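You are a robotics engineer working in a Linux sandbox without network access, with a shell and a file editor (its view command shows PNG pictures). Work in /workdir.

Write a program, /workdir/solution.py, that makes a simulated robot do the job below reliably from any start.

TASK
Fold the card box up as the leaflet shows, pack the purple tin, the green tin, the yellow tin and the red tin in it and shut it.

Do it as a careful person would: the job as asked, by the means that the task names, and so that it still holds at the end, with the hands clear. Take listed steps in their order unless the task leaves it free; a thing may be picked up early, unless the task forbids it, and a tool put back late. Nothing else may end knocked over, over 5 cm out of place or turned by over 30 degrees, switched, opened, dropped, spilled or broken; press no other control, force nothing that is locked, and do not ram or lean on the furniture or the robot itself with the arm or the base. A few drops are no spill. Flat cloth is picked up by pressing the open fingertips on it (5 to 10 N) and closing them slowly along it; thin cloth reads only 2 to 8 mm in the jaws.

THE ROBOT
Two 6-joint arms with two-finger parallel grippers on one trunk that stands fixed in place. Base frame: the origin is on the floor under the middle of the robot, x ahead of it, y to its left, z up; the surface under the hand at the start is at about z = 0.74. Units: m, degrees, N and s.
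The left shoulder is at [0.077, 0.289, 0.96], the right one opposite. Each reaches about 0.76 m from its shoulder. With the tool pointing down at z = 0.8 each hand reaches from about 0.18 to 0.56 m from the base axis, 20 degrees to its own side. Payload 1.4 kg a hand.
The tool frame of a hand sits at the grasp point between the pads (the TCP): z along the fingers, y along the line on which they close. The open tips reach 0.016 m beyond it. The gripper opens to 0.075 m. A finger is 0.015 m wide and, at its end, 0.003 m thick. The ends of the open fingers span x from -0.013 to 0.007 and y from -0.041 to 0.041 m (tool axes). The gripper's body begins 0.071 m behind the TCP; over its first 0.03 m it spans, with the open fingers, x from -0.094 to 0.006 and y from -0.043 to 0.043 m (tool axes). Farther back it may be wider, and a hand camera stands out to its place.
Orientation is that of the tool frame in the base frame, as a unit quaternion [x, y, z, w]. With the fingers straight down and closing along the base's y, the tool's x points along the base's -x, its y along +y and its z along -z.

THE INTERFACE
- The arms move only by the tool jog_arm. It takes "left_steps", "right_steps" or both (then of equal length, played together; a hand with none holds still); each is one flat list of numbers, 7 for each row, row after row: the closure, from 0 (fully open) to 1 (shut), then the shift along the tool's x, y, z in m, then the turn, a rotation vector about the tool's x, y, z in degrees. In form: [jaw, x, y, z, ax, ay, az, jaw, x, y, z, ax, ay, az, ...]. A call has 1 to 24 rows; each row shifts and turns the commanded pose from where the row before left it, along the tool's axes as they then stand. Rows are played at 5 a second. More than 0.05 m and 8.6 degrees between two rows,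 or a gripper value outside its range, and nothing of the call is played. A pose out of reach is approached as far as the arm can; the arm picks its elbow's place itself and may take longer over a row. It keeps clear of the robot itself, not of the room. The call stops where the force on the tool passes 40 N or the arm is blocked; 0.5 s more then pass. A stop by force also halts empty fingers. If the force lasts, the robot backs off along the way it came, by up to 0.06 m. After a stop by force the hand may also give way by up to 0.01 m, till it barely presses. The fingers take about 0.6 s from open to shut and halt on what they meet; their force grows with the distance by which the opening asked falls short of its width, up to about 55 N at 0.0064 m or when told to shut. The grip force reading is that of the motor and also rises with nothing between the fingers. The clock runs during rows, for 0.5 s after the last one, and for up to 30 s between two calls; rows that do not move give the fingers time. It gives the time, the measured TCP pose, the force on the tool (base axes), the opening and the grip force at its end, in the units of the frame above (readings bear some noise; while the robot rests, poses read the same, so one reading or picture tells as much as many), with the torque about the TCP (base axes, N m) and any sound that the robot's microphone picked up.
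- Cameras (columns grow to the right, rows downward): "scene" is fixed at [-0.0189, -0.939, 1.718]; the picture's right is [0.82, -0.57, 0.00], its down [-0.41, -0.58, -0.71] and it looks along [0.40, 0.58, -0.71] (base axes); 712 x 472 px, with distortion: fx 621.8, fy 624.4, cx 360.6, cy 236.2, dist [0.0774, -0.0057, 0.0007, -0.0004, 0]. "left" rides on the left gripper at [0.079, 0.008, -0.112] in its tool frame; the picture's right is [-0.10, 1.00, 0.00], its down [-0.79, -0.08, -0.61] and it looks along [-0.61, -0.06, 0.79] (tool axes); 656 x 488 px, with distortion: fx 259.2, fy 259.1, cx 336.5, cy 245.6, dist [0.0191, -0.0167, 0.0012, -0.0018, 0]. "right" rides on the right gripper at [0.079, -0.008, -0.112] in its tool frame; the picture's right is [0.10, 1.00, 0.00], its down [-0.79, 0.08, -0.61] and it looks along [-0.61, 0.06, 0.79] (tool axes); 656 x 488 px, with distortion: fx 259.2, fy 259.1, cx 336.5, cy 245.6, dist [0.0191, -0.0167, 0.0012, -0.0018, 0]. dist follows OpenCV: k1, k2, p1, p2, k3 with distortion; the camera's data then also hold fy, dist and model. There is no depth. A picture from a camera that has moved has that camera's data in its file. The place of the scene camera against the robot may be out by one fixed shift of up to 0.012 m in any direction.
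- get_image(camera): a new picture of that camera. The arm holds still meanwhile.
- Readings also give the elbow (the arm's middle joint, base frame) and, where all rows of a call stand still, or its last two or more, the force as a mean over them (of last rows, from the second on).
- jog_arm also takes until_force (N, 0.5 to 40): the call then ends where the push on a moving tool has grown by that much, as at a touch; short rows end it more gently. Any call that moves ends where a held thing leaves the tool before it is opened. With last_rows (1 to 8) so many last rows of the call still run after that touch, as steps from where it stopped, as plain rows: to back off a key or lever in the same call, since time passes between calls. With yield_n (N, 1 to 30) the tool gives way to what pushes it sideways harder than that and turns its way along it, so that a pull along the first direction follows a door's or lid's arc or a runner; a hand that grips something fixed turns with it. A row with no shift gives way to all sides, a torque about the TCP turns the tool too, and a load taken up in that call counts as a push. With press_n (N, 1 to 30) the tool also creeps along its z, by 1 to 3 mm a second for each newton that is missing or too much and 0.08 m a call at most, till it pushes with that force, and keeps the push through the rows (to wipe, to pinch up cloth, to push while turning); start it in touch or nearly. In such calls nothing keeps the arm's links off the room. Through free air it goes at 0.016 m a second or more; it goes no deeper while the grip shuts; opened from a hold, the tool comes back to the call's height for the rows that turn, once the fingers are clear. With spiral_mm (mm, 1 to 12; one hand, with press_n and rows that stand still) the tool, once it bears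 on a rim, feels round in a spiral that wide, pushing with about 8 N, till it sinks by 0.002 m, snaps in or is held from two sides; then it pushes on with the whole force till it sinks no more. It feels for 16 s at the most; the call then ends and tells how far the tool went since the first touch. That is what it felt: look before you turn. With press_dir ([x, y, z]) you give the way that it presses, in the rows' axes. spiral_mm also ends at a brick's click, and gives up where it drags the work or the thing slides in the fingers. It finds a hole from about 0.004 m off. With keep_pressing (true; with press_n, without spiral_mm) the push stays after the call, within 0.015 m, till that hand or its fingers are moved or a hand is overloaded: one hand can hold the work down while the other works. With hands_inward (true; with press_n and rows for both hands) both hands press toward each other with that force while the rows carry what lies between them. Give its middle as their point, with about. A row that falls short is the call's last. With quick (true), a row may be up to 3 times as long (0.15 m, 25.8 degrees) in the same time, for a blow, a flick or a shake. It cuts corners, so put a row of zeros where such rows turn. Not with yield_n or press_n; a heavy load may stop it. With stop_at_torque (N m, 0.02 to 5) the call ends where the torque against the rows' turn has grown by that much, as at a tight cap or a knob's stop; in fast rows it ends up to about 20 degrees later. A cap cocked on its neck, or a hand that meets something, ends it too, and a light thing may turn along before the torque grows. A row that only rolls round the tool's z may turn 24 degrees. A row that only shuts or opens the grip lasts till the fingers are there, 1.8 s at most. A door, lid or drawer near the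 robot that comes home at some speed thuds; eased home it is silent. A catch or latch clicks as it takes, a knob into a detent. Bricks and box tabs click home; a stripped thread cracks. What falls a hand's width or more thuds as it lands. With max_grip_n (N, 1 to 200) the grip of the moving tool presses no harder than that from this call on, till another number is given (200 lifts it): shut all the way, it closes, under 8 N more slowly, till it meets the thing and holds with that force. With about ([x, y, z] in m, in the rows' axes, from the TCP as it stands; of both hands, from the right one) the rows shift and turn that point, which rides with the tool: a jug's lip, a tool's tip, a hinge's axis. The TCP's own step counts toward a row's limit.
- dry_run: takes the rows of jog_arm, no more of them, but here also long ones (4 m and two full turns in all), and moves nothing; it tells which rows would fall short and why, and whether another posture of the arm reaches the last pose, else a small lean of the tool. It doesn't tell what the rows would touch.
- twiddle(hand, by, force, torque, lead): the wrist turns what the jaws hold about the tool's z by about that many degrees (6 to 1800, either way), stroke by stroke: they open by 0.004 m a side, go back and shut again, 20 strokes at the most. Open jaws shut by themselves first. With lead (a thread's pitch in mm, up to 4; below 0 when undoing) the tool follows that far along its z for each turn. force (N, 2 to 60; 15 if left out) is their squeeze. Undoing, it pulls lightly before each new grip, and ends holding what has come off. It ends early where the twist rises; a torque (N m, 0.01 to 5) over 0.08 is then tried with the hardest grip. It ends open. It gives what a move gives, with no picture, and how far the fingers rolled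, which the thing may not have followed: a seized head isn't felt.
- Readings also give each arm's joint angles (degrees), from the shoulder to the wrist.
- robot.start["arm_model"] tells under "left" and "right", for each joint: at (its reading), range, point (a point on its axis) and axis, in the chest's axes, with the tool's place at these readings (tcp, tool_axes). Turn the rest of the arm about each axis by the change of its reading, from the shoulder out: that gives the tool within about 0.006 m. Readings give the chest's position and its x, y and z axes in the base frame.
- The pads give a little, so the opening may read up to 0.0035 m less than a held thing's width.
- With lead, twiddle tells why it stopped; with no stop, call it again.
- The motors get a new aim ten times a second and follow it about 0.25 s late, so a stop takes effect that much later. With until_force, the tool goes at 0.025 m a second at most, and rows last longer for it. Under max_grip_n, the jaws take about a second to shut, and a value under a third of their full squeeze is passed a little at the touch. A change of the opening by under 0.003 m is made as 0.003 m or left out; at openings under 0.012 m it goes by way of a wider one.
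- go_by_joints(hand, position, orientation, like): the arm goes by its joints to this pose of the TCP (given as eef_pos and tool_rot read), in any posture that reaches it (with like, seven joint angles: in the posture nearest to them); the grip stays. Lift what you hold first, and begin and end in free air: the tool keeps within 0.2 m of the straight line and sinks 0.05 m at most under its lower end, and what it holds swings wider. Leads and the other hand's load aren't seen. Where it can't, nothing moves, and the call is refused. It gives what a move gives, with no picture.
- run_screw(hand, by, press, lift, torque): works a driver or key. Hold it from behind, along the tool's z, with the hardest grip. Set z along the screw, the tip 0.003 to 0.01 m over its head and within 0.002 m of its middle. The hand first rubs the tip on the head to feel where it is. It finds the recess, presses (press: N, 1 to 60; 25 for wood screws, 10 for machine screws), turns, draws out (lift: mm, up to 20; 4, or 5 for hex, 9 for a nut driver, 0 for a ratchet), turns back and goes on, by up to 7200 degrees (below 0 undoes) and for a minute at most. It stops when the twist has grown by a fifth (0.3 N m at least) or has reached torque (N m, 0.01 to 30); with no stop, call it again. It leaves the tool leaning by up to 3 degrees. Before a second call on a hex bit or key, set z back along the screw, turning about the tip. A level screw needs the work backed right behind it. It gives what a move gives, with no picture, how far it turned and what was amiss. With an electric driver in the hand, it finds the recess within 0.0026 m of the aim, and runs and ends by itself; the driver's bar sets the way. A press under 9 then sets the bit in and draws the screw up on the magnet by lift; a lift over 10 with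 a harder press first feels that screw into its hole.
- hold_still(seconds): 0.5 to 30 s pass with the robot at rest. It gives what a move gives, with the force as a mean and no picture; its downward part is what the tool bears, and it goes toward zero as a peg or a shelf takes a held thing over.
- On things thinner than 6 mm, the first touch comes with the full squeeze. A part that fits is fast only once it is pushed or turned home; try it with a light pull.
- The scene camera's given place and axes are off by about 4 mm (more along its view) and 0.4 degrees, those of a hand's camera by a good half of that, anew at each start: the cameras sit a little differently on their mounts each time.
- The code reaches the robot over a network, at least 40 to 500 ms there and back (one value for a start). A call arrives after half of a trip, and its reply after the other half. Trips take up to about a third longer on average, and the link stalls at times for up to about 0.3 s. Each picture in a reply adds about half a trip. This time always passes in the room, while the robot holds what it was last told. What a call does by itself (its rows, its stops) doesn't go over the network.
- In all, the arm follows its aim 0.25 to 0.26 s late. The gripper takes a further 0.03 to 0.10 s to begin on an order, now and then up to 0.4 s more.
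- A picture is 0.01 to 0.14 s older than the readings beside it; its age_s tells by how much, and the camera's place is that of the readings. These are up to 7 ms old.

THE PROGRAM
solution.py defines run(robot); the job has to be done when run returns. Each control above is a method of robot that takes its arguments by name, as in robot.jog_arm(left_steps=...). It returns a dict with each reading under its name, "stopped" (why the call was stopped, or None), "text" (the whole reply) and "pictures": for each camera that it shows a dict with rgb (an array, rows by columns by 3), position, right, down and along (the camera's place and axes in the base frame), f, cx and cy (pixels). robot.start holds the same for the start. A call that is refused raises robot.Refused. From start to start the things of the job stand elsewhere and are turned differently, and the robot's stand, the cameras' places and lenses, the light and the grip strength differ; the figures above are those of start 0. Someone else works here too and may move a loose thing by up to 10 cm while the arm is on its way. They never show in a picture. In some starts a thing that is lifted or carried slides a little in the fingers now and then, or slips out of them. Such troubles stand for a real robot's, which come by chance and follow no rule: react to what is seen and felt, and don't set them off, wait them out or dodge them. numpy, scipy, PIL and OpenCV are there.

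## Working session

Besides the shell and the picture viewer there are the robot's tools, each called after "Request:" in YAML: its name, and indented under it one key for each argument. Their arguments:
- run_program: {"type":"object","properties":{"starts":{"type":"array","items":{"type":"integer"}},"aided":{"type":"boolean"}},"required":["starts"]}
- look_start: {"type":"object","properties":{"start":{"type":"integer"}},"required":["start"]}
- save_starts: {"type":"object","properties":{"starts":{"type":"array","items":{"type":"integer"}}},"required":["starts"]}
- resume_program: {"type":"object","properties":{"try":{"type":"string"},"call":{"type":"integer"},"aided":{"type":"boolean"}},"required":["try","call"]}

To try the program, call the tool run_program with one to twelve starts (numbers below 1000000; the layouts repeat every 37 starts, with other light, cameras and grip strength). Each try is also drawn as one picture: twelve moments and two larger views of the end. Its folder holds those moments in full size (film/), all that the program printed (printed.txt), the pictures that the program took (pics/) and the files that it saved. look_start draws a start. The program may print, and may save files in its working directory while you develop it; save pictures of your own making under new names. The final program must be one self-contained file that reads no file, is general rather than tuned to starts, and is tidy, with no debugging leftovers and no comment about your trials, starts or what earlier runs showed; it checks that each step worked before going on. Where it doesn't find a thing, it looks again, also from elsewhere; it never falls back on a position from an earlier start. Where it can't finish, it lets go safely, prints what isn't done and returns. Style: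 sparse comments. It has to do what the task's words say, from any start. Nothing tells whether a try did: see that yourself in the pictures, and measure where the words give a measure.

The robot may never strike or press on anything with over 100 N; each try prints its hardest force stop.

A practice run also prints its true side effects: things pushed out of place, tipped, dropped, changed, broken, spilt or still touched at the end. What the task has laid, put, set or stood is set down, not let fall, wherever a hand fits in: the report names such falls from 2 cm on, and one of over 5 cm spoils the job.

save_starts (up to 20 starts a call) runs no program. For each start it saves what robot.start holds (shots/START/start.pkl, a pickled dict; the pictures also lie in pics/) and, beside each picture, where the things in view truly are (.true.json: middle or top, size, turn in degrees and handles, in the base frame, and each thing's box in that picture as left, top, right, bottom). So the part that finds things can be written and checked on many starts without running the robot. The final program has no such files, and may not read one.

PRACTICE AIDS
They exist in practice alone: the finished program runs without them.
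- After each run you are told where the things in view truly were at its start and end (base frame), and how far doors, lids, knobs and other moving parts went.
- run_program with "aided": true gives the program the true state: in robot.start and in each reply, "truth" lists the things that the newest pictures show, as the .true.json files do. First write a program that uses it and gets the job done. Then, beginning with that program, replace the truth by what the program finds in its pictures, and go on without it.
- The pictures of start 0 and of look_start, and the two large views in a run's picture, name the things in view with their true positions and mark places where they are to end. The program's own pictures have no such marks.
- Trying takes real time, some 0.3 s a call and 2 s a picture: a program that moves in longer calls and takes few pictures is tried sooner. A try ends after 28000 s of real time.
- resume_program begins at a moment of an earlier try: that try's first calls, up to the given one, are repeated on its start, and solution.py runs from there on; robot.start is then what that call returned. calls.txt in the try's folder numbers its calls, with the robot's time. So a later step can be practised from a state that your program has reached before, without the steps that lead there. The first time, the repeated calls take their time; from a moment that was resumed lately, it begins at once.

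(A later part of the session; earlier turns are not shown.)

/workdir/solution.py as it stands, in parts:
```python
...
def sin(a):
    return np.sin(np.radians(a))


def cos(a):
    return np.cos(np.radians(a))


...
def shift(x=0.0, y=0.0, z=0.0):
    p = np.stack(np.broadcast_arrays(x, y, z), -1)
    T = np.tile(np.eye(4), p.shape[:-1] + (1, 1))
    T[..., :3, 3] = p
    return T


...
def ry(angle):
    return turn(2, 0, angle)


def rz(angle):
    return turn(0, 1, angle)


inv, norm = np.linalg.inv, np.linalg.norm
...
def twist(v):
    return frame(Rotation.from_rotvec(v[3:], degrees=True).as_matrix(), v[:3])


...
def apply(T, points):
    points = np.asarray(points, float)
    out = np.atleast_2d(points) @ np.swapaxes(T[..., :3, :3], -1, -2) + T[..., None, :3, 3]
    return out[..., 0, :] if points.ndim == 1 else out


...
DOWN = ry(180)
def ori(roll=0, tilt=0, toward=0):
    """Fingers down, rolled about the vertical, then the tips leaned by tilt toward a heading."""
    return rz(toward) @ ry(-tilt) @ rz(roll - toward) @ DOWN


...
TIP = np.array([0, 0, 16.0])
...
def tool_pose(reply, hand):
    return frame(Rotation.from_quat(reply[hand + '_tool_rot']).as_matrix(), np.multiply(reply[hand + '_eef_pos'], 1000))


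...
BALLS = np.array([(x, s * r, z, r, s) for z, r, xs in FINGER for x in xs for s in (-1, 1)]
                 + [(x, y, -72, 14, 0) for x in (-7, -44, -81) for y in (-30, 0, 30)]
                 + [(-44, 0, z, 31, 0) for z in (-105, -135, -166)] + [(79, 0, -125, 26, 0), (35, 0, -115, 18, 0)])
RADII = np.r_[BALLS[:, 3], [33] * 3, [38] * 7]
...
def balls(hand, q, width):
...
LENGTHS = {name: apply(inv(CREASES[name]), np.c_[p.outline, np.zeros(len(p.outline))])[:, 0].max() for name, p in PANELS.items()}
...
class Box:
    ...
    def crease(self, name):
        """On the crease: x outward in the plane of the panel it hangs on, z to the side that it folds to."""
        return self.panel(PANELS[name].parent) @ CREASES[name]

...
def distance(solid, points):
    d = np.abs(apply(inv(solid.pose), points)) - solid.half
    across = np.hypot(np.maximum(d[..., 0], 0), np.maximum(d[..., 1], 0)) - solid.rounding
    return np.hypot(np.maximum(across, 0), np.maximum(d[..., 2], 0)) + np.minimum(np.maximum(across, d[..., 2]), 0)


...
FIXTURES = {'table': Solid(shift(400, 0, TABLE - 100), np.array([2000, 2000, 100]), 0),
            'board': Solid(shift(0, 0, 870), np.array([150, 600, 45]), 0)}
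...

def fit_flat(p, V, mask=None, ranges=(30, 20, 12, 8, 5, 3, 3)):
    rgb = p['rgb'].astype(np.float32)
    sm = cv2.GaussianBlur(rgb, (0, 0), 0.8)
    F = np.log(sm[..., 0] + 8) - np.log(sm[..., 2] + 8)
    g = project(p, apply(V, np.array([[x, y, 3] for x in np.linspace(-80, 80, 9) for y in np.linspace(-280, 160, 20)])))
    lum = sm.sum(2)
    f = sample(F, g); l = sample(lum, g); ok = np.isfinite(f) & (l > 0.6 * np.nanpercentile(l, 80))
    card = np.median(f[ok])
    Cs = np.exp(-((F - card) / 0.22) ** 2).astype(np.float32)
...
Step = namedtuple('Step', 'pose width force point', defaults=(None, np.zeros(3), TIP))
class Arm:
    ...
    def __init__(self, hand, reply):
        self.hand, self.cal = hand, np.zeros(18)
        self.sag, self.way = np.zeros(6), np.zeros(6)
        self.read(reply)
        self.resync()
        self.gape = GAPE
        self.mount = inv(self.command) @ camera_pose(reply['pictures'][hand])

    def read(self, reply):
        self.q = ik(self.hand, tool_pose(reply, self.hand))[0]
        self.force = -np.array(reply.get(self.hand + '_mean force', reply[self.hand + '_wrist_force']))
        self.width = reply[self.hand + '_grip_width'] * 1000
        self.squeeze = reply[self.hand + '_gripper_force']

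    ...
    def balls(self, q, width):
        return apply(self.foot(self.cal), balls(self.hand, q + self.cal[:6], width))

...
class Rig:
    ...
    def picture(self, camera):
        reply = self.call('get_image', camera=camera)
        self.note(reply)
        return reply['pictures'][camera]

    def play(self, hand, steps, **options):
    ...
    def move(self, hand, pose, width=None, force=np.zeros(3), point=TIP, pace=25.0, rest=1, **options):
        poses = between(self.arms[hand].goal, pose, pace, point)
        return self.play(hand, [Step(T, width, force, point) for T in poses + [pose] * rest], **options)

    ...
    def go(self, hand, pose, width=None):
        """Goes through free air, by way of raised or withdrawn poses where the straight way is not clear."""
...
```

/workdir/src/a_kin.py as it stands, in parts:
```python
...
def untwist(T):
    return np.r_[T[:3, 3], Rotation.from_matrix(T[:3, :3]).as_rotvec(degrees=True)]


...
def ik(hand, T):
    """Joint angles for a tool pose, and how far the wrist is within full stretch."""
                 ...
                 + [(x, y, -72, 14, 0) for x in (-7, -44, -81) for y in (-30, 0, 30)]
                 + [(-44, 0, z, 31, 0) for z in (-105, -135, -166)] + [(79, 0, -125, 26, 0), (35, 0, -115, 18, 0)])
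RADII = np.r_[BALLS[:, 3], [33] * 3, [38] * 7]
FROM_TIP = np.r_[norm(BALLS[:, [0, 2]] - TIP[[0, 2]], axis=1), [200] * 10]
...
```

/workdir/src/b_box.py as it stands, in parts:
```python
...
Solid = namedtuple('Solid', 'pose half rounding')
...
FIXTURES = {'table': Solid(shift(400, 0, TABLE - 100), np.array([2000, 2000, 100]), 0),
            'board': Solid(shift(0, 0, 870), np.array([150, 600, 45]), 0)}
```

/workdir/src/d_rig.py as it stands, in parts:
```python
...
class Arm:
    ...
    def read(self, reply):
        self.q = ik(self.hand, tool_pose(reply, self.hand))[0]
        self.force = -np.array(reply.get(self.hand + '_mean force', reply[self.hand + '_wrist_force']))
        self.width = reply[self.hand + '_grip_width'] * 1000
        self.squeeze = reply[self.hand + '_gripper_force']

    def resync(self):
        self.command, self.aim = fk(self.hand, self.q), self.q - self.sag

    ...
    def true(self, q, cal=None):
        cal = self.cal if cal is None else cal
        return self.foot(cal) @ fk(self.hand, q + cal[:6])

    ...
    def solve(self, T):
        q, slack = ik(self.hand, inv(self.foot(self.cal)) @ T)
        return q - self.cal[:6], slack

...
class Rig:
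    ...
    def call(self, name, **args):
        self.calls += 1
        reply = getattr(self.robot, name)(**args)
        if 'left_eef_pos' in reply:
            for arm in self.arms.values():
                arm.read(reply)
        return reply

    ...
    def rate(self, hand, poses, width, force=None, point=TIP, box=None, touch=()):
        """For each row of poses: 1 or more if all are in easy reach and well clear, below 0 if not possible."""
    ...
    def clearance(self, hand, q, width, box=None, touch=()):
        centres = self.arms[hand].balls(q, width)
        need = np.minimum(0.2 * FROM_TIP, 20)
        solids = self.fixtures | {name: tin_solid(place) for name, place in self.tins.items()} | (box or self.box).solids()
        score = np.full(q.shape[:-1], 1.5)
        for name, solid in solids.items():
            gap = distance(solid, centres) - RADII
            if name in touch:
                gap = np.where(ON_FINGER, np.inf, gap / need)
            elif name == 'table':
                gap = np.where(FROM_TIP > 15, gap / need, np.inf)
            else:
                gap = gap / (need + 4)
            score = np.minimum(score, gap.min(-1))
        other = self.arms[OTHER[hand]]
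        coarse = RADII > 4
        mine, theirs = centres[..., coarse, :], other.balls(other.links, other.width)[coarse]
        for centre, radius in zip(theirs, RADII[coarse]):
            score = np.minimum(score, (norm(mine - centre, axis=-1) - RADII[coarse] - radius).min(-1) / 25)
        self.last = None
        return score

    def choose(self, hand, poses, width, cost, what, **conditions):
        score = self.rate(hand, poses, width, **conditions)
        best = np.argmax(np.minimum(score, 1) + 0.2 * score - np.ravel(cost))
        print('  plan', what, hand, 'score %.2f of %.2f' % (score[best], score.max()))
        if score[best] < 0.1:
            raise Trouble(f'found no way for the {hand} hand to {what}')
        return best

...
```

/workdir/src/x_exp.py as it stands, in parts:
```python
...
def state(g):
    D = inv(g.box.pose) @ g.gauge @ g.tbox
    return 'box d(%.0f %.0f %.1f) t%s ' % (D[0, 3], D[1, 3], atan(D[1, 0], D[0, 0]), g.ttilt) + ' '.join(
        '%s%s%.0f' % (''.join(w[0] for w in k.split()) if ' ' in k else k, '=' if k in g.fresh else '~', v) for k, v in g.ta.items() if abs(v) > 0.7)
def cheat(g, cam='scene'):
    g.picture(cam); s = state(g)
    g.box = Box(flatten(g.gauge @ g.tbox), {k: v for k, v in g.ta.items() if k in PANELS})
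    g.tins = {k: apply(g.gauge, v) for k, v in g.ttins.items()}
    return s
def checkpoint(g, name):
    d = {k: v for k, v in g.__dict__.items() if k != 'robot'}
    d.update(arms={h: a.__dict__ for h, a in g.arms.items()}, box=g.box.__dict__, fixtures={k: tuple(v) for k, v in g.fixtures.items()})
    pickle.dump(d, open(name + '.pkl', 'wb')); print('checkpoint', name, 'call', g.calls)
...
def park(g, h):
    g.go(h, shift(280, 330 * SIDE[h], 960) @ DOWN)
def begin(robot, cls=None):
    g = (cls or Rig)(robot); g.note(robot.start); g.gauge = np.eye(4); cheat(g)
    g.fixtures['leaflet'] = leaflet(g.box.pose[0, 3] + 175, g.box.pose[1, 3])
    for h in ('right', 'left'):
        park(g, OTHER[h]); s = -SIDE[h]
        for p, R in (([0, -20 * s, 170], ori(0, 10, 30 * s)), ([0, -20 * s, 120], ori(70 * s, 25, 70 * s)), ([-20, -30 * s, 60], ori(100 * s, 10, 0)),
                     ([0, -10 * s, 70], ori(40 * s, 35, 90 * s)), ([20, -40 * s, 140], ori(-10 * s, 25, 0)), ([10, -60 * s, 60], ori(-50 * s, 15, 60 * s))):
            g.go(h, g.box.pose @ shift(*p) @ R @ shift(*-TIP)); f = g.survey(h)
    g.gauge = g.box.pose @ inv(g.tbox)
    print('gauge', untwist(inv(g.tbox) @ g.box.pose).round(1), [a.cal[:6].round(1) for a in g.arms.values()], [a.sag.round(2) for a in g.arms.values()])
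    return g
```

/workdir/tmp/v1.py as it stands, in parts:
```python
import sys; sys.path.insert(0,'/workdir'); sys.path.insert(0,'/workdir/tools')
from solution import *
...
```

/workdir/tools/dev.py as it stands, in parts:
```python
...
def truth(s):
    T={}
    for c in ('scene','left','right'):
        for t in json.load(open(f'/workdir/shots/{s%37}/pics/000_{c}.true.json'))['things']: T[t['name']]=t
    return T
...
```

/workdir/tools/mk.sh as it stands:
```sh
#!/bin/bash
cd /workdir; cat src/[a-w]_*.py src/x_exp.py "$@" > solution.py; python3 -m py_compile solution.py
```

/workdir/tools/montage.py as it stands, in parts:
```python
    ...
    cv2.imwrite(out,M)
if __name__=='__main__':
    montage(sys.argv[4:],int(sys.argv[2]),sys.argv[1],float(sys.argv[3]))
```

```bash
cd /workdir; sed -i 's/g.gauge = np.eye(4); cheat(g)/g.gauge = np.eye(4); g.box = Box(g.tbox); cheat(g)/' src/x_exp.py
cat > tools/mock.py <<'EOF'
"""Kinematic stand-in: python3 tools/mock.py START [ckpt]"""
import sys, os, json, pickle, numpy as np
sys.path.insert(0,'/workdir'); sys.path.insert(0,'/workdir/tools')
import solution as S
from dev import truth
from scipy.spatial.transform import Rotation as Rot
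class Mock:
    class Refused(Exception): pass
    def __init__(s,n):
        s.start=pickle.load(open(f'/workdir/shots/{n}/start.pkl','rb')); s.start['truth']=list(truth(n).values())
        s.T={h:S.tool_pose(s.start,h) for h in S.HANDS}; s.w={h:0.075 for h in S.HANDS}; s.rows=0
    def reply(s):
        r=dict(s.start); r['stopped']=None; r['text']=''
        for h in S.HANDS:
            r[h+'_eef_pos']=(s.T[h][:3,3]/1000).tolist(); r[h+'_tool_rot']=Rot.from_matrix(s.T[h][:3,:3]).as_quat().tolist(); r[h+'_grip_width']=s.w[h]
        return r
    def jog_arm(s,**a):
        for h in S.HANDS:
            R=np.reshape(a.get(h+'_steps',[]),(-1,7)); assert len(R)<=24; s.rows+=len(R)
            for r in R:
                assert 0<=r[0]<=1 and np.linalg.norm(r[1:4])<=0.05 and np.linalg.norm(r[4:])<=8.6,r
                s.T[h]=s.T[h]@S.twist(np.r_[r[1:4]*1000,r[4:]]); s.w[h]=0.075*(1-r[0])
        return s.reply()
    def hold_still(s,seconds): return s.reply()
    def get_image(s,camera): return {'pictures':s.start['pictures'],'truth':s.start['truth']}
if __name__=='__main__':
    os.makedirs('/workdir/tmp/mock',exist_ok=True); os.chdir('/workdir/tmp/mock')
    m=Mock(int(sys.argv[1]) if len(sys.argv)>1 else 1)
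    if hasattr(S,'fit_flat'): S.fit_flat=lambda *a,**k: None
    old=S.restore
    def restore(robot,path,cls=None):
        g=old(robot,path,cls); m.T={h:a.command for h,a in g.arms.items()}; return g
    S.restore=restore
    S.run(m); print('rows',m.rows)
EOF
cat > tmp/e10.py <<'EOF'
def run(robot):
    t=time.time(); g=begin(robot); park(g,'left'); print(cheat(g), time.time()-t, time.process_time()); checkpoint(g,'cal')
    name='near side'; r=g.arms['right']; f=1; v=20; L=LENGTHS[name]
    def inner(w): return np.array([0,f*(w/2+1.5),16])
    def outer(w): return np.array([0,-f*w/2,16])
    def pose(u,z,b,pt): return C@shift(u,v,z)@ry(-b)@rz(90*f)@DOWN@shift(*-pt)
    def at(pt): return apply(inv(C)@r.pose,pt)
    def log(tag):
        g.picture('left'); print(tag,'w %.1f f %.1f'%(r.width,r.squeeze),'Fz %.0f'%r.force[2],at(inner(r.width)).round(1),'b %.1f'%(-f*np.degrees(np.arcsin((inv(C)@r.pose)[2,1]))),state(g))
    g.go('left',g.box.pose@shift(-90,170,110)@ori(-90,25,-90)@shift(*-TIP))
    f=-1
    for k,(bmax,th) in enumerate(((15,0),(30,5),(30,25))):
        cheat(g,'left'); C=g.box.crease(name); th=g.box.angles[name]
        b0=-3 if k==0 else -1; u=L*cos(th)+3*sin(th)+2.5
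        T=pose(u,25,b0,outer(75))
        if k==0: g.go('right',T,75)
        else: g.move('right',T,75)
        g.move('right',pose(u,1 if k==0 else 2,b0,outer(75)),force=[0,0,-2],point=outer(75),pace=5)
        P=at(inner(75)); F=np.array([0,0,-30.])
        g.move('right',pose(P[0],3,b0+0.7,inner(75)),force=F,point=inner(75))
        g.move('right',r.goal,0,force=F,point=inner(75),rest=4,max_grip_n=12); log('squeeze')
        z=at(inner(r.width))[2]
        for i,b in enumerate(np.arange(5,bmax+1,5)):
            pt=inner(r.width); P=at(pt)
            g.play('right',[Step(pose(P[0],z,bb,pt),0,F,pt) for bb in (b-3.5,b-2,b-1,b)],max_grip_n=11+i%2); log(b)
            if r.width<20: break
        pt=inner(r.width); P=at(pt); w=r.width
        g.play('right',[Step(pose(P[0],z+8*t,b*(1-t),inner(w+(75-w)*t)),w+(75-w)*t,F*(1-t),inner(w+(75-w)*t)) for t in np.linspace(0,1,8)],max_grip_n=200); log('back')
EOF
sed -i 's/    f=-1$/    f=-1/' tmp/e10.py; tools/mk.sh tmp/e10.py; python3 tools/mock.py 1 2>&1 | tail -32
```

```text
  plan move left score 1.12 of 1.12
  plan move right score 1.12 of 1.12
  plan move right score 1.50 of 1.50
  plan move right score 1.50 of 1.50
  plan move right score 1.50 of 1.50
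  plan move right score 1.50 of 1.50
  plan move right score 1.50 of 1.50
  plan move right score 1.50 of 1.50
  plan move left score 1.50 of 1.50
  plan move left score 1.50 of 1.50
  plan move left score 1.50 of 1.50
  plan move left score 1.50 of 1.50
  plan move left score 1.50 of 1.50
  plan move left score 1.50 of 1.50
gauge [0. 0. 0. 0. 0. 0.] [array([0., 0., 0., 0., 0., 0.]), array([0., 0., 0., 0., 0., 0.])] [array([-0.02, -0.02, -0.02,  0.09, -0.1 ,  0.28]), array([ 0.04,  0.06,  0.02, -0.09, -0.1 ,  0.04])]
  plan move left score 1.50 of 1.50
box d(-0 -0 -0.0) t0  5.448552370071411 6.114438299
checkpoint cal call 29
  plan move left score 1.50 of 1.50
  plan move right score 1.50 of 1.50
squeeze w 0.0 f 0.0 Fz 0 [ 44.7  14.2 -16. ] b 6.6 box d(0 -0 -0.0) t0 
5 w 0.0 f 0.0 Fz 0 [ 41.5   5.5 -32.6] b 4.5 box d(0 -0 -0.0) t0 
back w 75.0 f 0.0 Fz 0 [41.4 19.5 -7.4] b -0.2 box d(0 -0 -0.0) t0 
squeeze w 0.0 f 0.0 Fz 0 [ 40.4  13.9 -14.4] b 7.8 box d(0 -0 -0.0) t0 
5 w 0.0 f 0.0 Fz 0 [ 37.2   5.5 -31.2] b 4.6 box d(0 -0 -0.0) t0 
back w 75.0 f 0.0 Fz 0 [37.1 19.5 -5.8] b -0.2 box d(0 -0 -0.0) t0 
squeeze w 0.0 f 0.0 Fz 0 [ 40.4  13.9 -14.4] b 7.8 box d(0 -0 -0.0) t0 
5 w 0.0 f 0.0 Fz 0 [ 37.2   5.5 -31.2] b 4.6 box d(0 -0 -0.0) t0 
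back w 75.0 f 0.0 Fz 0 [37.1 19.5 -5.8] b -0.2 box d(0 -0 -0.0) t0 
rows 280
```

```bash
cd /workdir; sed -i "s/        print('  plan', what, hand/        if what != 'move' or score[best] < 0.8: print('  plan', what, hand/" src/d_rig.py; tools/mk.sh tmp/e10.py
```

```text
(no output)
```

Request:
run_program:
  starts: [1]
  aided: true

```text
start 1: the program crashed; ended at 70 s after 32 calls; force stops 0; side effects: none; picture: runs/027_start1/film.png
truly, at the start (base frame, m): card box middle [0.372, -0.068, 0.741], turned 170.0 degrees; purple tin middle [0.247, 0.244, 0.75], turned 68.0 degrees; card box inside top [0.372, -0.07, 0.743], turned 170.0 degrees; green tin middle [0.344, 0.269, 0.75], turned -8.0 degrees; yellow tin middle [0.422, 0.243, 0.75], turned -84.0 degrees; red tin middle [0.509, 0.229, 0.75], turned -97.0 degrees; card box right side middle [0.262, -0.049, 0.741], turned to 0.0 degrees (shut 90.0, open 0.0); card box right front ear middle [0.281, 0.061, 0.741], turned to -0.0 degrees (shut 90.0, open 0.0); card box front wall middle [0.392, 0.042, 0.741], turned to -0.0 degrees (shut 90.0, open 0.0); card box wall top middle [0.396, 0.071, 0.741], turned to -0.0 degrees (shut 90.0, open 0.0); card box right back ear middle [0.243, -0.16, 0.741], turned to 0.0 degrees (shut 90.0, open 0.0); card box inner wall middle [0.401, 0.099, 0.741], turned to -0.0 degrees (shut 90.0, open 0.0); card box back wall middle [0.353, -0.179, 0.741], turned to -0.0 degrees (shut 90.0, open 0.0); card box left side middle [0.483, -0.087, 0.741], turned to 0.0 degrees (shut 90.0, open 0.0); card box left front ear middle [0.502, 0.023, 0.741], turned to -0.0 degrees (shut 90.0, open 0.0); card box right lid wing middle [0.234, -0.27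, 0.741], turned to 0.0 degrees (shut 90.0, open 0.0)
truly, at the end (base frame, m): card box middle [0.372, -0.068, 0.741], turned 170.0 degrees; purple tin middle [0.247, 0.244, 0.75], turned 68.0 degrees; card box inside top [0.372, -0.07, 0.743], turned 170.0 degrees; green tin middle [0.344, 0.269, 0.75], turned -8.0 degrees; red tin middle [0.509, 0.229, 0.75], turned -97.0 degrees; card box right side middle [0.262, -0.049, 0.741], turned to 0.0 degrees (shut 90.0, open 0.0); card box right back ear middle [0.243, -0.16, 0.741], turned to 0.0 degrees (shut 90.0, open 0.0); card box back wall middle [0.353, -0.179, 0.741], turned to -0.0 degrees (shut 90.0, open 0.0); card box right front ear middle [0.281, 0.061, 0.741], turned to -0.0 degrees (shut 90.0, open 0.0); card box inner wall middle [0.401, 0.099, 0.741], turned to -0.0 degrees (shut 90.0, open 0.0); card box wall top middle [0.396, 0.071, 0.741], turned to -0.0 degrees (shut 90.0, open 0.0); card box front wall middle [0.392, 0.042, 0.741], turned to -0.0 degrees (shut 90.0, open 0.0); card box right lid wing middle [0.234, -0.27, 0.741], turned to 0.0 degrees (shut 90.0, open 0.0); card box lid middle [0.335, -0.285, 0.741], turned to 0.0 degrees (shut 90.0, open 0.0); card box left side middle [0.483, -0.087, 0.741], turned to 0.0 degrees (shut 90.0, open 0.0); card box left back ear middle [0.464, -0.198, 0.741], turned to 0.0 degrees (shut 90.0, open 0.0)
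truly, parts that move: card box right side turns from 90 (shut) to 0 (open) degrees: 0 at the start, 0 to 0 on the way, 0 at the end; card box right front ear turns from 90 (shut) to 0 (open) degrees: -0 at the start, -0 to -0 on the way, -0 at the end; card box front wall turns from 90 (shut) to 0 (open) degrees: -0 at the start, -0 to -0 on the way, -0 at the end; card box wall top turns from 90 (shut) to 0 (open) degrees: -0 at the start, -0 to -0 on the way, -0 at the end; card box right back ear turns from 90 (shut) to 0 (open) degrees: 0 at the start, 0 to 0 on the way, 0 at the end; card box inner wall turns from 90 (shut) to 0 (open) degrees: -0 at the start, -0 to -0 on the way, -0 at the end; card box back wall turns from 90 (shut) to 0 (open) degrees: -0 at the start, -0 to -0 on the way, -0 at the end; card box left side turns from 90 (shut) to 0 (open) degrees: 0 at the start, 0 to 0 on the way, 0 at the end
gauge [-10.    2.3   0.    0.    0.    0.1] [array([ 0.9, -1.2,  1.4,  2.2,  1.9,  4.5]), array([-0.8, -0. ,  0.5,  1.9, -1.9,  1.3])] [array([-0.13,  0.15, -0.01, -0.21,  0.03, -0.22]), array([ 0.1 ,  0.01,  0.17, -0.2 ,  0.18, -0.06])]
box d(0 0 -0.2) t0  63.27031588554382 13.965967615
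checkpoint cal call 29
STOP right right hand out of reach, approached as far as the arm can: row 15 (row 15: the arm would meet the other arm; short by 0.018 m and 0.0 degrees)
Traceback (most recent call last):
  File "solution.py", line 635, in run
    if k==0: g.go('right',T,75)
             ~~~~^^^^^^^^^^^^^^
  File "solution.py", line 532, in go
    raise Trouble(f'the {hand} arm was stopped on its way')
<run_path>.Trouble: the right arm was stopped on its way
```

```bash
cd /workdir
cat > tmp/e11.py <<'EOF'
def run(robot):
    g=restore(robot,'027_start1/cal.pkl'); r,l=g.arms['right'],g.arms['left']
    rng=np.random.default_rng(0); out=[]
    g.go('right',shift(330,-330,880)@DOWN)
    def dry(Ts):
        rows=[]; c=r.command
        for T in Ts:
            d=untwist(inv(c)@T); rows+=[1-r.gape/75,*d[:3]/1000,*d[3:]]; c=T
        return g.call('dry_run',right_steps=[float(x) for x in rows])
    for k,R in enumerate((ori(-90,25,-90),ori(90,20,-90),ori(0,20,-90),ori(-90,0,0))):
        g.go('left',shift(360,30,830)@R)
        for j in range(22):
            Rr=ori(rng.choice([-90,0,90,45,-45]),rng.uniform(0,30),rng.uniform(-10,150))
            a=rng.uniform(-130,-50); end=np.array([360,30,830])+rng.normal(0,30,3)
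            Ts=[shift(*(end+[cos(a)*d,sin(a)*d,0]))@Rr for d in np.linspace(345,0,24)]
            if (g.rate('right',r.true(ik('right',Ts[0])[0])[None,None],75)[0])<0.3: continue
            rep=dry(Ts)
            out.append(dict(ql=l.q.copy(),Ts=Ts,text=rep['text']))
    for j in range(30):
        Rr=ori(rng.choice([-90,0,90,45,-45,130]),rng.uniform(0,35),rng.uniform(0,360)); y=rng.uniform(-480,-150); z=rng.uniform(755,830)
        Ts=[shift(x,y,z)@Rr for x in np.linspace(330,100,24)]
        out.append(dict(ql=l.q.copy(),Ts=Ts,text=dry(Ts)['text']))
    print(out[0]['text'][:900]); print(out[-1]['text'][:600]); print(rep.keys())
    pickle.dump(out,open('dry.pkl','wb'))
EOF
tools/mk.sh tmp/e11.py
```

```text
(no output)
```

Request:
resume_program:
  try: "027_start1"
  call: 29
  aided: true

```text
start 1: the program crashed; ended at 78 s after 18 calls; force stops 0; side effects: none; picture: runs/028_start1/film.png
truly, at the start (base frame, m): card box middle [0.372, -0.068, 0.741], turned 170.0 degrees; purple tin middle [0.247, 0.244, 0.75], turned 68.0 degrees; card box inside top [0.372, -0.07, 0.743], turned 170.0 degrees; green tin middle [0.344, 0.269, 0.75], turned -8.0 degrees; yellow tin middle [0.422, 0.243, 0.75], turned -84.0 degrees; red tin middle [0.509, 0.229, 0.75], turned -97.0 degrees; card box right side middle [0.262, -0.049, 0.741], turned to 0.0 degrees (shut 90.0, open 0.0); card box right front ear middle [0.281, 0.061, 0.741], turned to -0.0 degrees (shut 90.0, open 0.0); card box front wall middle [0.392, 0.042, 0.741], turned to -0.0 degrees (shut 90.0, open 0.0); card box wall top middle [0.396, 0.071, 0.741], turned to -0.0 degrees (shut 90.0, open 0.0); card box right back ear middle [0.243, -0.16, 0.741], turned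 to 0.0 degrees (shut 90.0, open 0.0); card box inner wall middle [0.401, 0.099, 0.741], turned to -0.0 degrees (shut 90.0, open 0.0); card box back wall middle [0.353, -0.179, 0.741], turned to -0.0 degrees (shut 90.0, open 0.0); card box left side middle [0.483, -0.087, 0.741], turned to 0.0 degrees (shut 90.0, open 0.0); card box left front ear middle [0.502, 0.023, 0.741], turned to -0.0 degrees (shut 90.0, open 0.0); card box right lid wing middle [0.234, -0.27, 0.741], turned to 0.0 degrees (shut 90.0, open 0.0)
truly, at the end (base frame, m): card box middle [0.372, -0.068, 0.741], turned 170.0 degrees; purple tin middle [0.247, 0.244, 0.75], turned 68.0 degrees; card box inside top [0.372, -0.07, 0.743], turned 170.0 degrees; green tin middle [0.344, 0.269, 0.75], turned -8.0 degrees; yellow tin middle [0.422, 0.243, 0.75], turned -84.0 degrees; red tin middle [0.509, 0.229, 0.75], turned -97.0 degrees; card box front wall middle [0.392, 0.042, 0.741], turned to -0.0 degrees (shut 90.0, open 0.0); card box wall top middle [0.396, 0.071, 0.741], turned to -0.0 degrees (shut 90.0, open 0.0); card box inner wall middle [0.401, 0.099, 0.741], turned to -0.0 degrees (shut 90.0, open 0.0); card box right front ear middle [0.281, 0.061, 0.741], turned to -0.0 degrees (shut 90.0, open 0.0); card box lid middle [0.335, -0.285, 0.741], turned to 0.0 degrees (shut 90.0, open 0.0); card box lid flap middle [0.318, -0.385, 0.741], turned to 0.0 degrees (shut 90.0, open 0.0); card box left front ear middle [0.502, 0.023, 0.741], turned to -0.0 degrees (shut 90.0, open 0.0); card box right side middle [0.262, -0.049, 0.741], turned to 0.0 degrees (shut 90.0, open 0.0); card box left lid wing middle [0.435, -0.305, 0.741], turned to 0.0 degrees (shut 90.0, open 0.0); card box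 right lid wing middle [0.234, -0.27, 0.741], turned to 0.0 degrees (shut 90.0, open 0.0)
truly, parts that move: card box right side turns from 90 (shut) to 0 (open) degrees: 0 at the start, 0 to 0 on the way, 0 at the end; card box right front ear turns from 90 (shut) to 0 (open) degrees: -0 at the start, -0 to -0 on the way, -0 at the end; card box front wall turns from 90 (shut) to 0 (open) degrees: -0 at the start, -0 to -0 on the way, -0 at the end; card box wall top turns from 90 (shut) to 0 (open) degrees: -0 at the start, -0 to -0 on the way, -0 at the end; card box right back ear turns from 90 (shut) to 0 (open) degrees: 0 at the start, 0 to 0 on the way, 0 at the end; card box inner wall turns from 90 (shut) to 0 (open) degrees: -0 at the start, -0 to -0 on the way, -0 at the end; card box back wall turns from 90 (shut) to 0 (open) degrees: -0 at the start, -0 to -0 on the way, -0 at the end; card box left side turns from 90 (shut) to 0 (open) degrees: 0 at the start, 0 to 0 on the way, 0 at the end
STOP left left hand out of reach, approached as far as the arm can: row 3 (row 3: joint 6 at its end (1 is at the shoulder); short by 0.004 m and 5.0 degrees)
Traceback (most recent call last):
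  File "solution.py", line 630, in run
    g.go('left',shift(360,30,830)@R)
    ~~~~^^^^^^^^^^^^^^^^^^^^^^^^^^^^
  File "solution.py", line 532, in go
    raise Trouble(f'the {hand} arm was stopped on its way')
<run_path>.Trouble: the left arm was stopped on its way
```

```bash
cd /workdir; sed -i 's/ori(90,20,-90),ori(0,20,-90)/ori(50,20,-90),ori(0,20,-90)/' tmp/e11.py; tools/mk.sh tmp/e11.py; python3 - <<'EOF'
import sys; sys.path.insert(0,'/workdir')
from solution import *
for R in (ori(-90,25,-90),ori(50,20,-90),ori(0,20,-90),ori(-90,0,0)): print(ik('left',shift(360,30,830)@R))
EOF
```

```text
(array([-38.60217442,  27.79552139, 105.20570591,  30.77728094,
        19.28545661,  48.62370422]), np.float64(155.73660680511347))
(array([-28.9447374 ,  30.19321159, 107.42700279,  32.38966764,
        17.41540518, -80.47861137]), np.float64(162.962769598112))
(array([-31.78736428,  34.21355195,  97.79126888,  37.14168495,
        16.90107589, -33.40458405]), np.float64(132.61005161192804))
(array([-4.62970765e+01,  4.20853573e+01,  8.15197605e+01,  5.63948822e+01,
        2.42398994e-15,  4.37029235e+01]), np.float64(87.60126461947146))
```

Request:
resume_program:
  try: "027_start1"
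  call: 29
  aided: true

```text
start 1: the program ran to its end; ended at 101 s after 91 calls; force stops 0; side effects: none; picture: runs/029_start1/film.png
truly, at the start (base frame, m): card box middle [0.372, -0.068, 0.741], turned 170.0 degrees; purple tin middle [0.247, 0.244, 0.75], turned 68.0 degrees; card box inside top [0.372, -0.07, 0.743], turned 170.0 degrees; green tin middle [0.344, 0.269, 0.75], turned -8.0 degrees; yellow tin middle [0.422, 0.243, 0.75], turned -84.0 degrees; red tin middle [0.509, 0.229, 0.75], turned -97.0 degrees; card box right side middle [0.262, -0.049, 0.741], turned to 0.0 degrees (shut 90.0, open 0.0); card box right front ear middle [0.281, 0.061, 0.741], turned to -0.0 degrees (shut 90.0, open 0.0); card box front wall middle [0.392, 0.042, 0.741], turned to -0.0 degrees (shut 90.0, open 0.0); card box wall top middle [0.396, 0.071, 0.741], turned to -0.0 degrees (shut 90.0, open 0.0); card box right back ear middle [0.243, -0.16, 0.741], turned to 0.0 degrees (shut 90.0, open 0.0); card box inner wall middle [0.401, 0.099, 0.741], turned to -0.0 degrees (shut 90.0, open 0.0); card box back wall middle [0.353, -0.179, 0.741], turned to -0.0 degrees (shut 90.0, open 0.0); card box left side middle [0.483, -0.087, 0.741], turned to 0.0 degrees (shut 90.0, open 0.0); card box left front ear middle [0.502, 0.023, 0.741], turned to -0.0 degrees (shut 90.0, open 0.0); card box right lid wing middle [0.234, -0.27, 0.741], turned to 0.0 degrees (shut 90.0, open 0.0)
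truly, at the end (base frame, m): card box middle [0.372, -0.068, 0.741], turned 170.0 degrees; purple tin middle [0.247, 0.244, 0.75], turned 68.0 degrees; card box inside top [0.372, -0.07, 0.743], turned 170.0 degrees; green tin middle [0.344, 0.269, 0.75], turned -8.0 degrees; yellow tin middle [0.422, 0.243, 0.75], turned -84.0 degrees; red tin middle [0.509, 0.229, 0.75], turned -97.0 degrees; card box front wall middle [0.392, 0.042, 0.741], turned to -0.0 degrees (shut 90.0, open 0.0); card box wall top middle [0.396, 0.071, 0.741], turned to -0.0 degrees (shut 90.0, open 0.0); card box inner wall middle [0.401, 0.099, 0.741], turned to -0.0 degrees (shut 90.0, open 0.0); card box right front ear middle [0.281, 0.061, 0.741], turned to -0.0 degrees (shut 90.0, open 0.0); card box lid middle [0.335, -0.285, 0.741], turned to 0.0 degrees (shut 90.0, open 0.0); card box lid flap middle [0.318, -0.385, 0.741], turned to 0.0 degrees (shut 90.0, open 0.0); card box left front ear middle [0.502, 0.023, 0.741], turned to -0.0 degrees (shut 90.0, open 0.0); card box right side middle [0.262, -0.049, 0.741], turned to 0.0 degrees (shut 90.0, open 0.0); card box left lid wing middle [0.435, -0.305, 0.741], turned to 0.0 degrees (shut 90.0, open 0.0); card box right lid wing middle [0.234, -0.27, 0.741], turned to 0.0 degrees (shut 90.0, open 0.0)
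truly, parts that move: card box right side turns from 90 (shut) to 0 (open) degrees: 0 at the start, 0 to 0 on the way, 0 at the end; card box right front ear turns from 90 (shut) to 0 (open) degrees: -0 at the start, -0 to -0 on the way, -0 at the end; card box front wall turns from 90 (shut) to 0 (open) degrees: -0 at the start, -0 to -0 on the way, -0 at the end; card box wall top turns from 90 (shut) to 0 (open) degrees: -0 at the start, -0 to -0 on the way, -0 at the end; card box right back ear turns from 90 (shut) to 0 (open) degrees: 0 at the start, 0 to 0 on the way, 0 at the end; card box inner wall turns from 90 (shut) to 0 (open) degrees: -0 at the start, -0 to -0 on the way, -0 at the end; card box back wall turns from 90 (shut) to 0 (open) degrees: -0 at the start, -0 to -0 on the way, -0 at the end; card box left side turns from 90 (shut) to 0 (open) degrees: 0 at the start, 0 to 0 on the way, 0 at the end
right hand would fall short: row 13, 14, 15, 16, 17, 18, 19, 20, 21, 22, 23, 24 (row 13: the arm would meet the other arm; short by 0.009 m and 0.0 degrees; no clear posture reaches the last pose from here; it does with the tool turned by [1.0, -30.0, -4.0] degrees about the base axes)
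right hand would fall short: row 7, 8, 9, 10, 11, 12, 13, 14, 15, 16, 17, 18, 19, 20, 21, 22, 23, 24 (row 7: the arm would meet the robot's body; short by 0.006 m and 0.0 degrees; no clear posture reaches the last pose from here)
dict_keys(['stopped', 'text', 'right hand would fall short', 'truth', 'pictures'])
```

```bash
cd /workdir; cat > tmp/a4.py <<'EOF'
import sys,re; sys.path.insert(0,'/workdir')
from solution import *
D=pickle.load(open('runs/029_start1/dry.pkl','rb'))
def nm(i):
    if i<len(BALLS): b=BALLS[i]; return 'F(%d,%d)'%(b[0],b[2]) if b[4] else 'B(%d,%d,%d)'%tuple(b[:3])
    return ['j5','j45','j4','f200','f150','f100','f50','elb','u200','u130'][i-len(BALLS)]
A=[];B=[]
for d in D:
    m=re.search(r'\(row (\d+): ([^;]*); short by ([\d.]+)',d['text'])
    if not m: continue
    k=int(m[1])-1; T=d['Ts'][k].copy(); u=d['Ts'][1][:3,3]-d['Ts'][0][:3,3]; T[:3,3]-=u/norm(u)*float(m[3])*1000
    if k==0: continue
    q=ik('right',T)[0]; br=balls('right',q,75.); bl=balls('left',d['ql'],75.)
    if 'other arm' in m[2]:
        G=norm(br[:,None]-bl[None],axis=2)-RADII[:,None]-RADII[None]; i,j=np.unravel_index(G.argmin(),G.shape)
        A.append((G.min(),nm(i),nm(j)))
    elif 'body' in m[2]:
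        G=distance(FIXTURES['board'],br)-RADII; B.append((G.min(),nm(G.argmin()),br[G.argmin()].round()))
for a in sorted(A): print('%.0f %s %s'%a,end=' | ')
print()
for b in sorted(B,key=lambda b:b[0]): print('%.0f %s %s'%b)
EOF
python3 tmp/a4.py
```

```text
-38 B(-44,0,-105) B(79,0,-125) | -26 B(79,0,-125) B(79,0,-125) | -23 B(-44,0,-135) B(79,0,-125) | -22 B(-7,30,-72) F(-74,-52) | -19 B(-44,0,-166) B(79,0,-125) | -19 B(-81,0,-72) F(-28,-52) | -19 F(-5,-52) F(-51,-52) | -17 B(-81,30,-72) B(35,0,-115) | -17 B(-81,30,-72) F(-51,-52) | -17 B(-44,30,-72) F(-1,-33) | -17 B(-7,30,-72) F(-34,-33) | -16 F(-5,-52) B(-44,0,-72) | -16 F(-5,-52) F(-51,-52) | -15 B(-44,0,-105) F(-5,-52) | -15 F(-5,-52) B(-44,0,-72) | -14 B(-81,30,-72) B(-81,-30,-72) | -13 F(1,-20) B(-44,-30,-72) | -13 B(-81,30,-72) F(-51,-52) | -13 F(-5,-52) B(-81,0,-72) | -13 F(-74,-52) F(-5,-52) | -11 B(-7,30,-72) F(-26,-9) | -10 F(-7,0) F(-5,-52) | -9 B(79,0,-125) B(-44,0,-135) | -9 B(35,0,-115) B(-81,-30,-72) | -7 B(-81,0,-72) B(-81,30,-72) | -6 F(-74,-52) F(-26,-9) | -4 F(-74,-52) B(-81,30,-72) | -2 F(-5,-52) B(-81,0,-72) | -2 B(-81,-30,-72) F(-74,-52) | 2 F(-74,-52) B(35,0,-115) | 5 B(79,0,-125) j45 | 6 F(2,-9) B(-81,30,-72) | 9 F(-74,-52) B(-81,0,-72) | 9 F(-28,-52) B(-81,-30,-72) | 10 F(-51,-52) B(-81,0,-72) | 20 B(79,0,-125) j5 | 22 B(79,0,-125) j5 | 22 B(-81,0,-72) j5 | 25 f200 j45 | 26 B(-81,30,-72) j5 | 
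-31 B(-44,0,-105) [ 120. -509.  875.]
-26 B(79,0,-125) [ 140. -366.  895.]
-26 B(79,0,-125) [  68. -432.  901.]
-26 B(79,0,-125) [ 121. -382.  912.]
-16 B(79,0,-125) [ 160. -222.  913.]
-15 B(79,0,-125) [ 151. -252.  926.]
-14 B(79,0,-125) [ 157. -211.  924.]
-8 B(79,0,-125) [ 144. -230.  933.]
-7 F(-74,-52) [ 155. -175.  888.]
1 B(79,0,-125) [ 149. -187.  942.]
8 B(79,0,-125) [ 161. -221.  947.]
12 B(79,0,-125) [ 154. -293.  953.]
15 B(79,0,-125) [ 191. -125.  882.]
15 F(-5,-52) [ 177. -326.  835.]
17 F(-5,-52) [ 179. -400.  835.]
17 F(-5,-52) [ 179. -319.  849.]
17 B(79,0,-125) [ 193. -457.  908.]
18 F(-5,-52) [ 180. -247.  849.]
20 F(-5,-52) [ 182. -215.  825.]
23 F(-74,-52) [ 185. -272.  859.]
24 F(-74,-52) [ 186. -213.  852.]
26 F(-74,-52) [ 187. -242.  815.]
26 F(2,-9) [ 177. -214.  811.]
```

```bash
cd /workdir; cat >> tmp/a4.py <<'EOF'
print()
g=restore(None,'027_start1/cal.pkl')
ql=g.arms['left'].solve(g.box.pose@shift(-90,170,110)@ori(-90,25,-90)@shift(*-TIP))[0]
rec=[]
g.play=lambda h,steps,**k: rec.extend(steps) or True
a=g.arms['left']; a.q=ql; a.resync()
C=g.box.crease('near side')
g.go('right',C@shift(53.7,20,25)@ry(3)@rz(-90)@DOWN@shift(0,-37.5,-16),75)
for s in rec:
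    q=g.arms['right'].solve(s.pose)[0]; br=balls('right',q,75.); bl=balls('left',ql,75.)
    G=norm(br[:,None]-bl[None],axis=2)-RADII[:,None]-RADII[None]; i,j=np.unravel_index(G.argmin(),G.shape)
    print('%.0f %s %s'%(G.min(),nm(i),nm(j)),q.round())
# which wrist-link location explains the stops?
for d in D:
    m=re.search(r'\(row (\d+): ([^;]*); short by ([\d.]+)',d['text'])
    if not m or 'other' not in m[2]: continue
    k=int(m[1])-1; T=d['Ts'][k].copy(); u=d['Ts'][1][:3,3]-d['Ts'][0][:3,3]; T[:3,3]-=u/norm(u)*float(m[3])*1000
    q=ik('right',T)[0]; br=balls('right',q,75.); bl=balls('left',d['ql'],75.)
    keep=np.r_[(BALLS[:,4]==0)&(BALLS[:,0]<30),[True]*10]
    G=(norm(br[:,None]-bl[None],axis=2)-RADII[:,None]-RADII[None])+1000*~keep[:,None]+1000*~keep[None]; i,j=np.unravel_index(G.argmin(),G.shape)
    print('%.0f %s %s'%(G.min(),nm(i),nm(j)),end=' | ')
EOF
python3 tmp/a4.py | tail -22
```

```text
24 F(-74,-52) [ 186. -213.  852.]
26 F(-74,-52) [ 187. -242.  815.]
26 F(2,-9) [ 177. -214.  811.]

312 F(-74,-52) F(-74,-52) [ -3.   0. 112.  66.   1. -11.]
288 F(-74,-52) F(-74,-52) [  2.   1. 113.  63.   2. -13.]
264 F(-74,-52) F(-74,-52) [  6.   2. 115.  60.   2. -16.]
242 F(-74,-52) F(-74,-52) [ 10.   3. 117.  57.   2. -18.]
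221 F(-74,-52) F(-74,-52) [ 14.   4. 118.  54.   2. -21.]
203 F(-74,-52) F(-74,-52) [ 19.   5. 120.  52.   2. -23.]
188 F(-74,-52) F(-74,-52) [ 23.   6. 122.  49.   3. -25.]
173 B(-81,30,-72) F(-74,-52) [ 27.   7. 124.  46.   3. -28.]
160 B(-81,30,-72) B(-81,0,-72) [ 32.   8. 125.  43.   3. -30.]
141 j5 B(-81,30,-72) [ 36.   9. 127.  40.   3. -33.]
123 j5 B(-81,30,-72) [ 40.  10. 129.  37.   3. -35.]
106 j5 B(-81,0,-72) [ 44.  11. 130.  34.   4. -38.]
73 j5 B(-81,0,-72) [ 48.  17. 125.  33.   4. -34.]
40 j5 B(-81,0,-72) [ 52.  23. 121.  32.   4. -30.]
10 j5 B(-81,-30,-72) [ 56.  29. 116.  32.   4. -27.]
10 j5 B(-81,-30,-72) [ 56.  29. 116.  32.   4. -27.]
10 j5 B(-81,-30,-72) [ 56.  29. 116.  32.   4. -27.]
-7 B(-81,0,-72) B(-81,30,-72) | -14 B(-81,30,-72) B(-81,-30,-72) | -14 B(-7,30,-72) B(-81,-30,-72) | 10 B(-81,-30,-72) B(-81,30,-72) | 1 B(-7,30,-72) B(-81,30,-72) | 2 B(-7,30,-72) B(-81,-30,-72) | 18 B(-44,0,-135) B(-81,30,-72) | -7 B(-44,0,-105) B(-81,30,-72) | -15 B(-7,0,-72) B(-81,-30,-72) | 8 B(-7,30,-72) B(-81,-30,-72) | 2 B(-7,30,-72) B(-44,0,-72) | 14 B(-7,-30,-72) B(-44,-30,-72) | -5 B(-81,-30,-72) B(-7,-30,-72) | 26 B(-81,-30,-72) B(-7,-30,-72) | -9 B(-81,-30,-72) B(-7,-30,-72) | -3 B(-81,0,-72) B(-7,-30,-72) | 17 j5 B(-7,-30,-72) | 14 B(-7,30,-72) B(-44,-30,-72) | -6 B(-44,30,-72) B(-7,-30,-72) | 23 B(-81,30,-72) B(-44,0,-135) | 2 B(-81,30,-72) B(-7,-30,-72) | 15 j5 j45 | 2 B(-81,30,-72) B(-44,-30,-72) | 4 B(-44,0,-105) B(-7,-30,-72) | -7 B(-81,-30,-72) B(-7,-30,-72) | 14 j45 j5 | 7 B(-81,30,-72) j5 | 22 B(-81,0,-72) j5 | 6 B(-7,30,-72) B(-81,0,-72) | 120 B(-7,-30,-72) j5 | 55 B(-7,30,-72) j5 | 24 j5 j5 | 15 j5 j5 | 17 B(-7,30,-72) B(-81,0,-72) | 20 j5 j5 | 26 B(-81,30,-72) j5 | 20 B(-7,30,-72) j5 | 25 f200 j45 | 56 j5 j5 | 90 B(-7,-30,-72) j5 | 7 j5 B(-81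,-30,-72) | 
```

```bash
cd /workdir
python3 - <<'EOF'
import re
p='/workdir/src/a_kin.py'; s=open(p).read()
s=s.replace("[33] * 3, [38] * 7","[42] * 3, [40] * 7").replace("(79, 0, -125, 26, 0)","(79, 0, -125, 22, 0)"); open(p,'w').write(s)
p='/workdir/src/b_box.py'; s=open(p).read()
s=s.replace("Solid(shift(0, 0, 870), np.array([150, 600, 45]), 0)","Solid(shift(0, 0, 858), np.array([165, 480, 40]), 0)"); open(p,'w').write(s)
p='/workdir/src/d_rig.py'; s=open(p).read()
s=s.replace("RADII[coarse] - radius).min(-1) / 25)","RADII[coarse] - radius - 12).min(-1) / 20)").replace("        self.last = None\n",""); open(p,'w').write(s)
p='/workdir/tmp/e10.py'; s=open(p).read()
s=s.replace("t=time.time(); g=begin(robot); park(g,'left'); print(cheat(g), time.time()-t, time.process_time()); checkpoint(g,'cal')","g=restore(robot,'027_start1/cal.pkl'); g.fixtures.update(FIXTURES)").replace("shift(-90,170,110)@ori(-90,25,-90)","shift(-90,220,110)@ori(-90,30,-90)"); open(p,'w').write(s)
EOF
tools/mk.sh tmp/e10.py; python3 tools/mock.py 1 2>&1 | tail -3
```

```text
5 w 0.0 f 0.0 Fz 0 [ 50.4  14.  -28.3] b 6.0 box d(0 -0 -0.0) t0 
back w 75.0 f 0.0 Fz 0 [50.2 19.5 -4. ] b -0.3 box d(0 -0 -0.0) t0 
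rows 119
```

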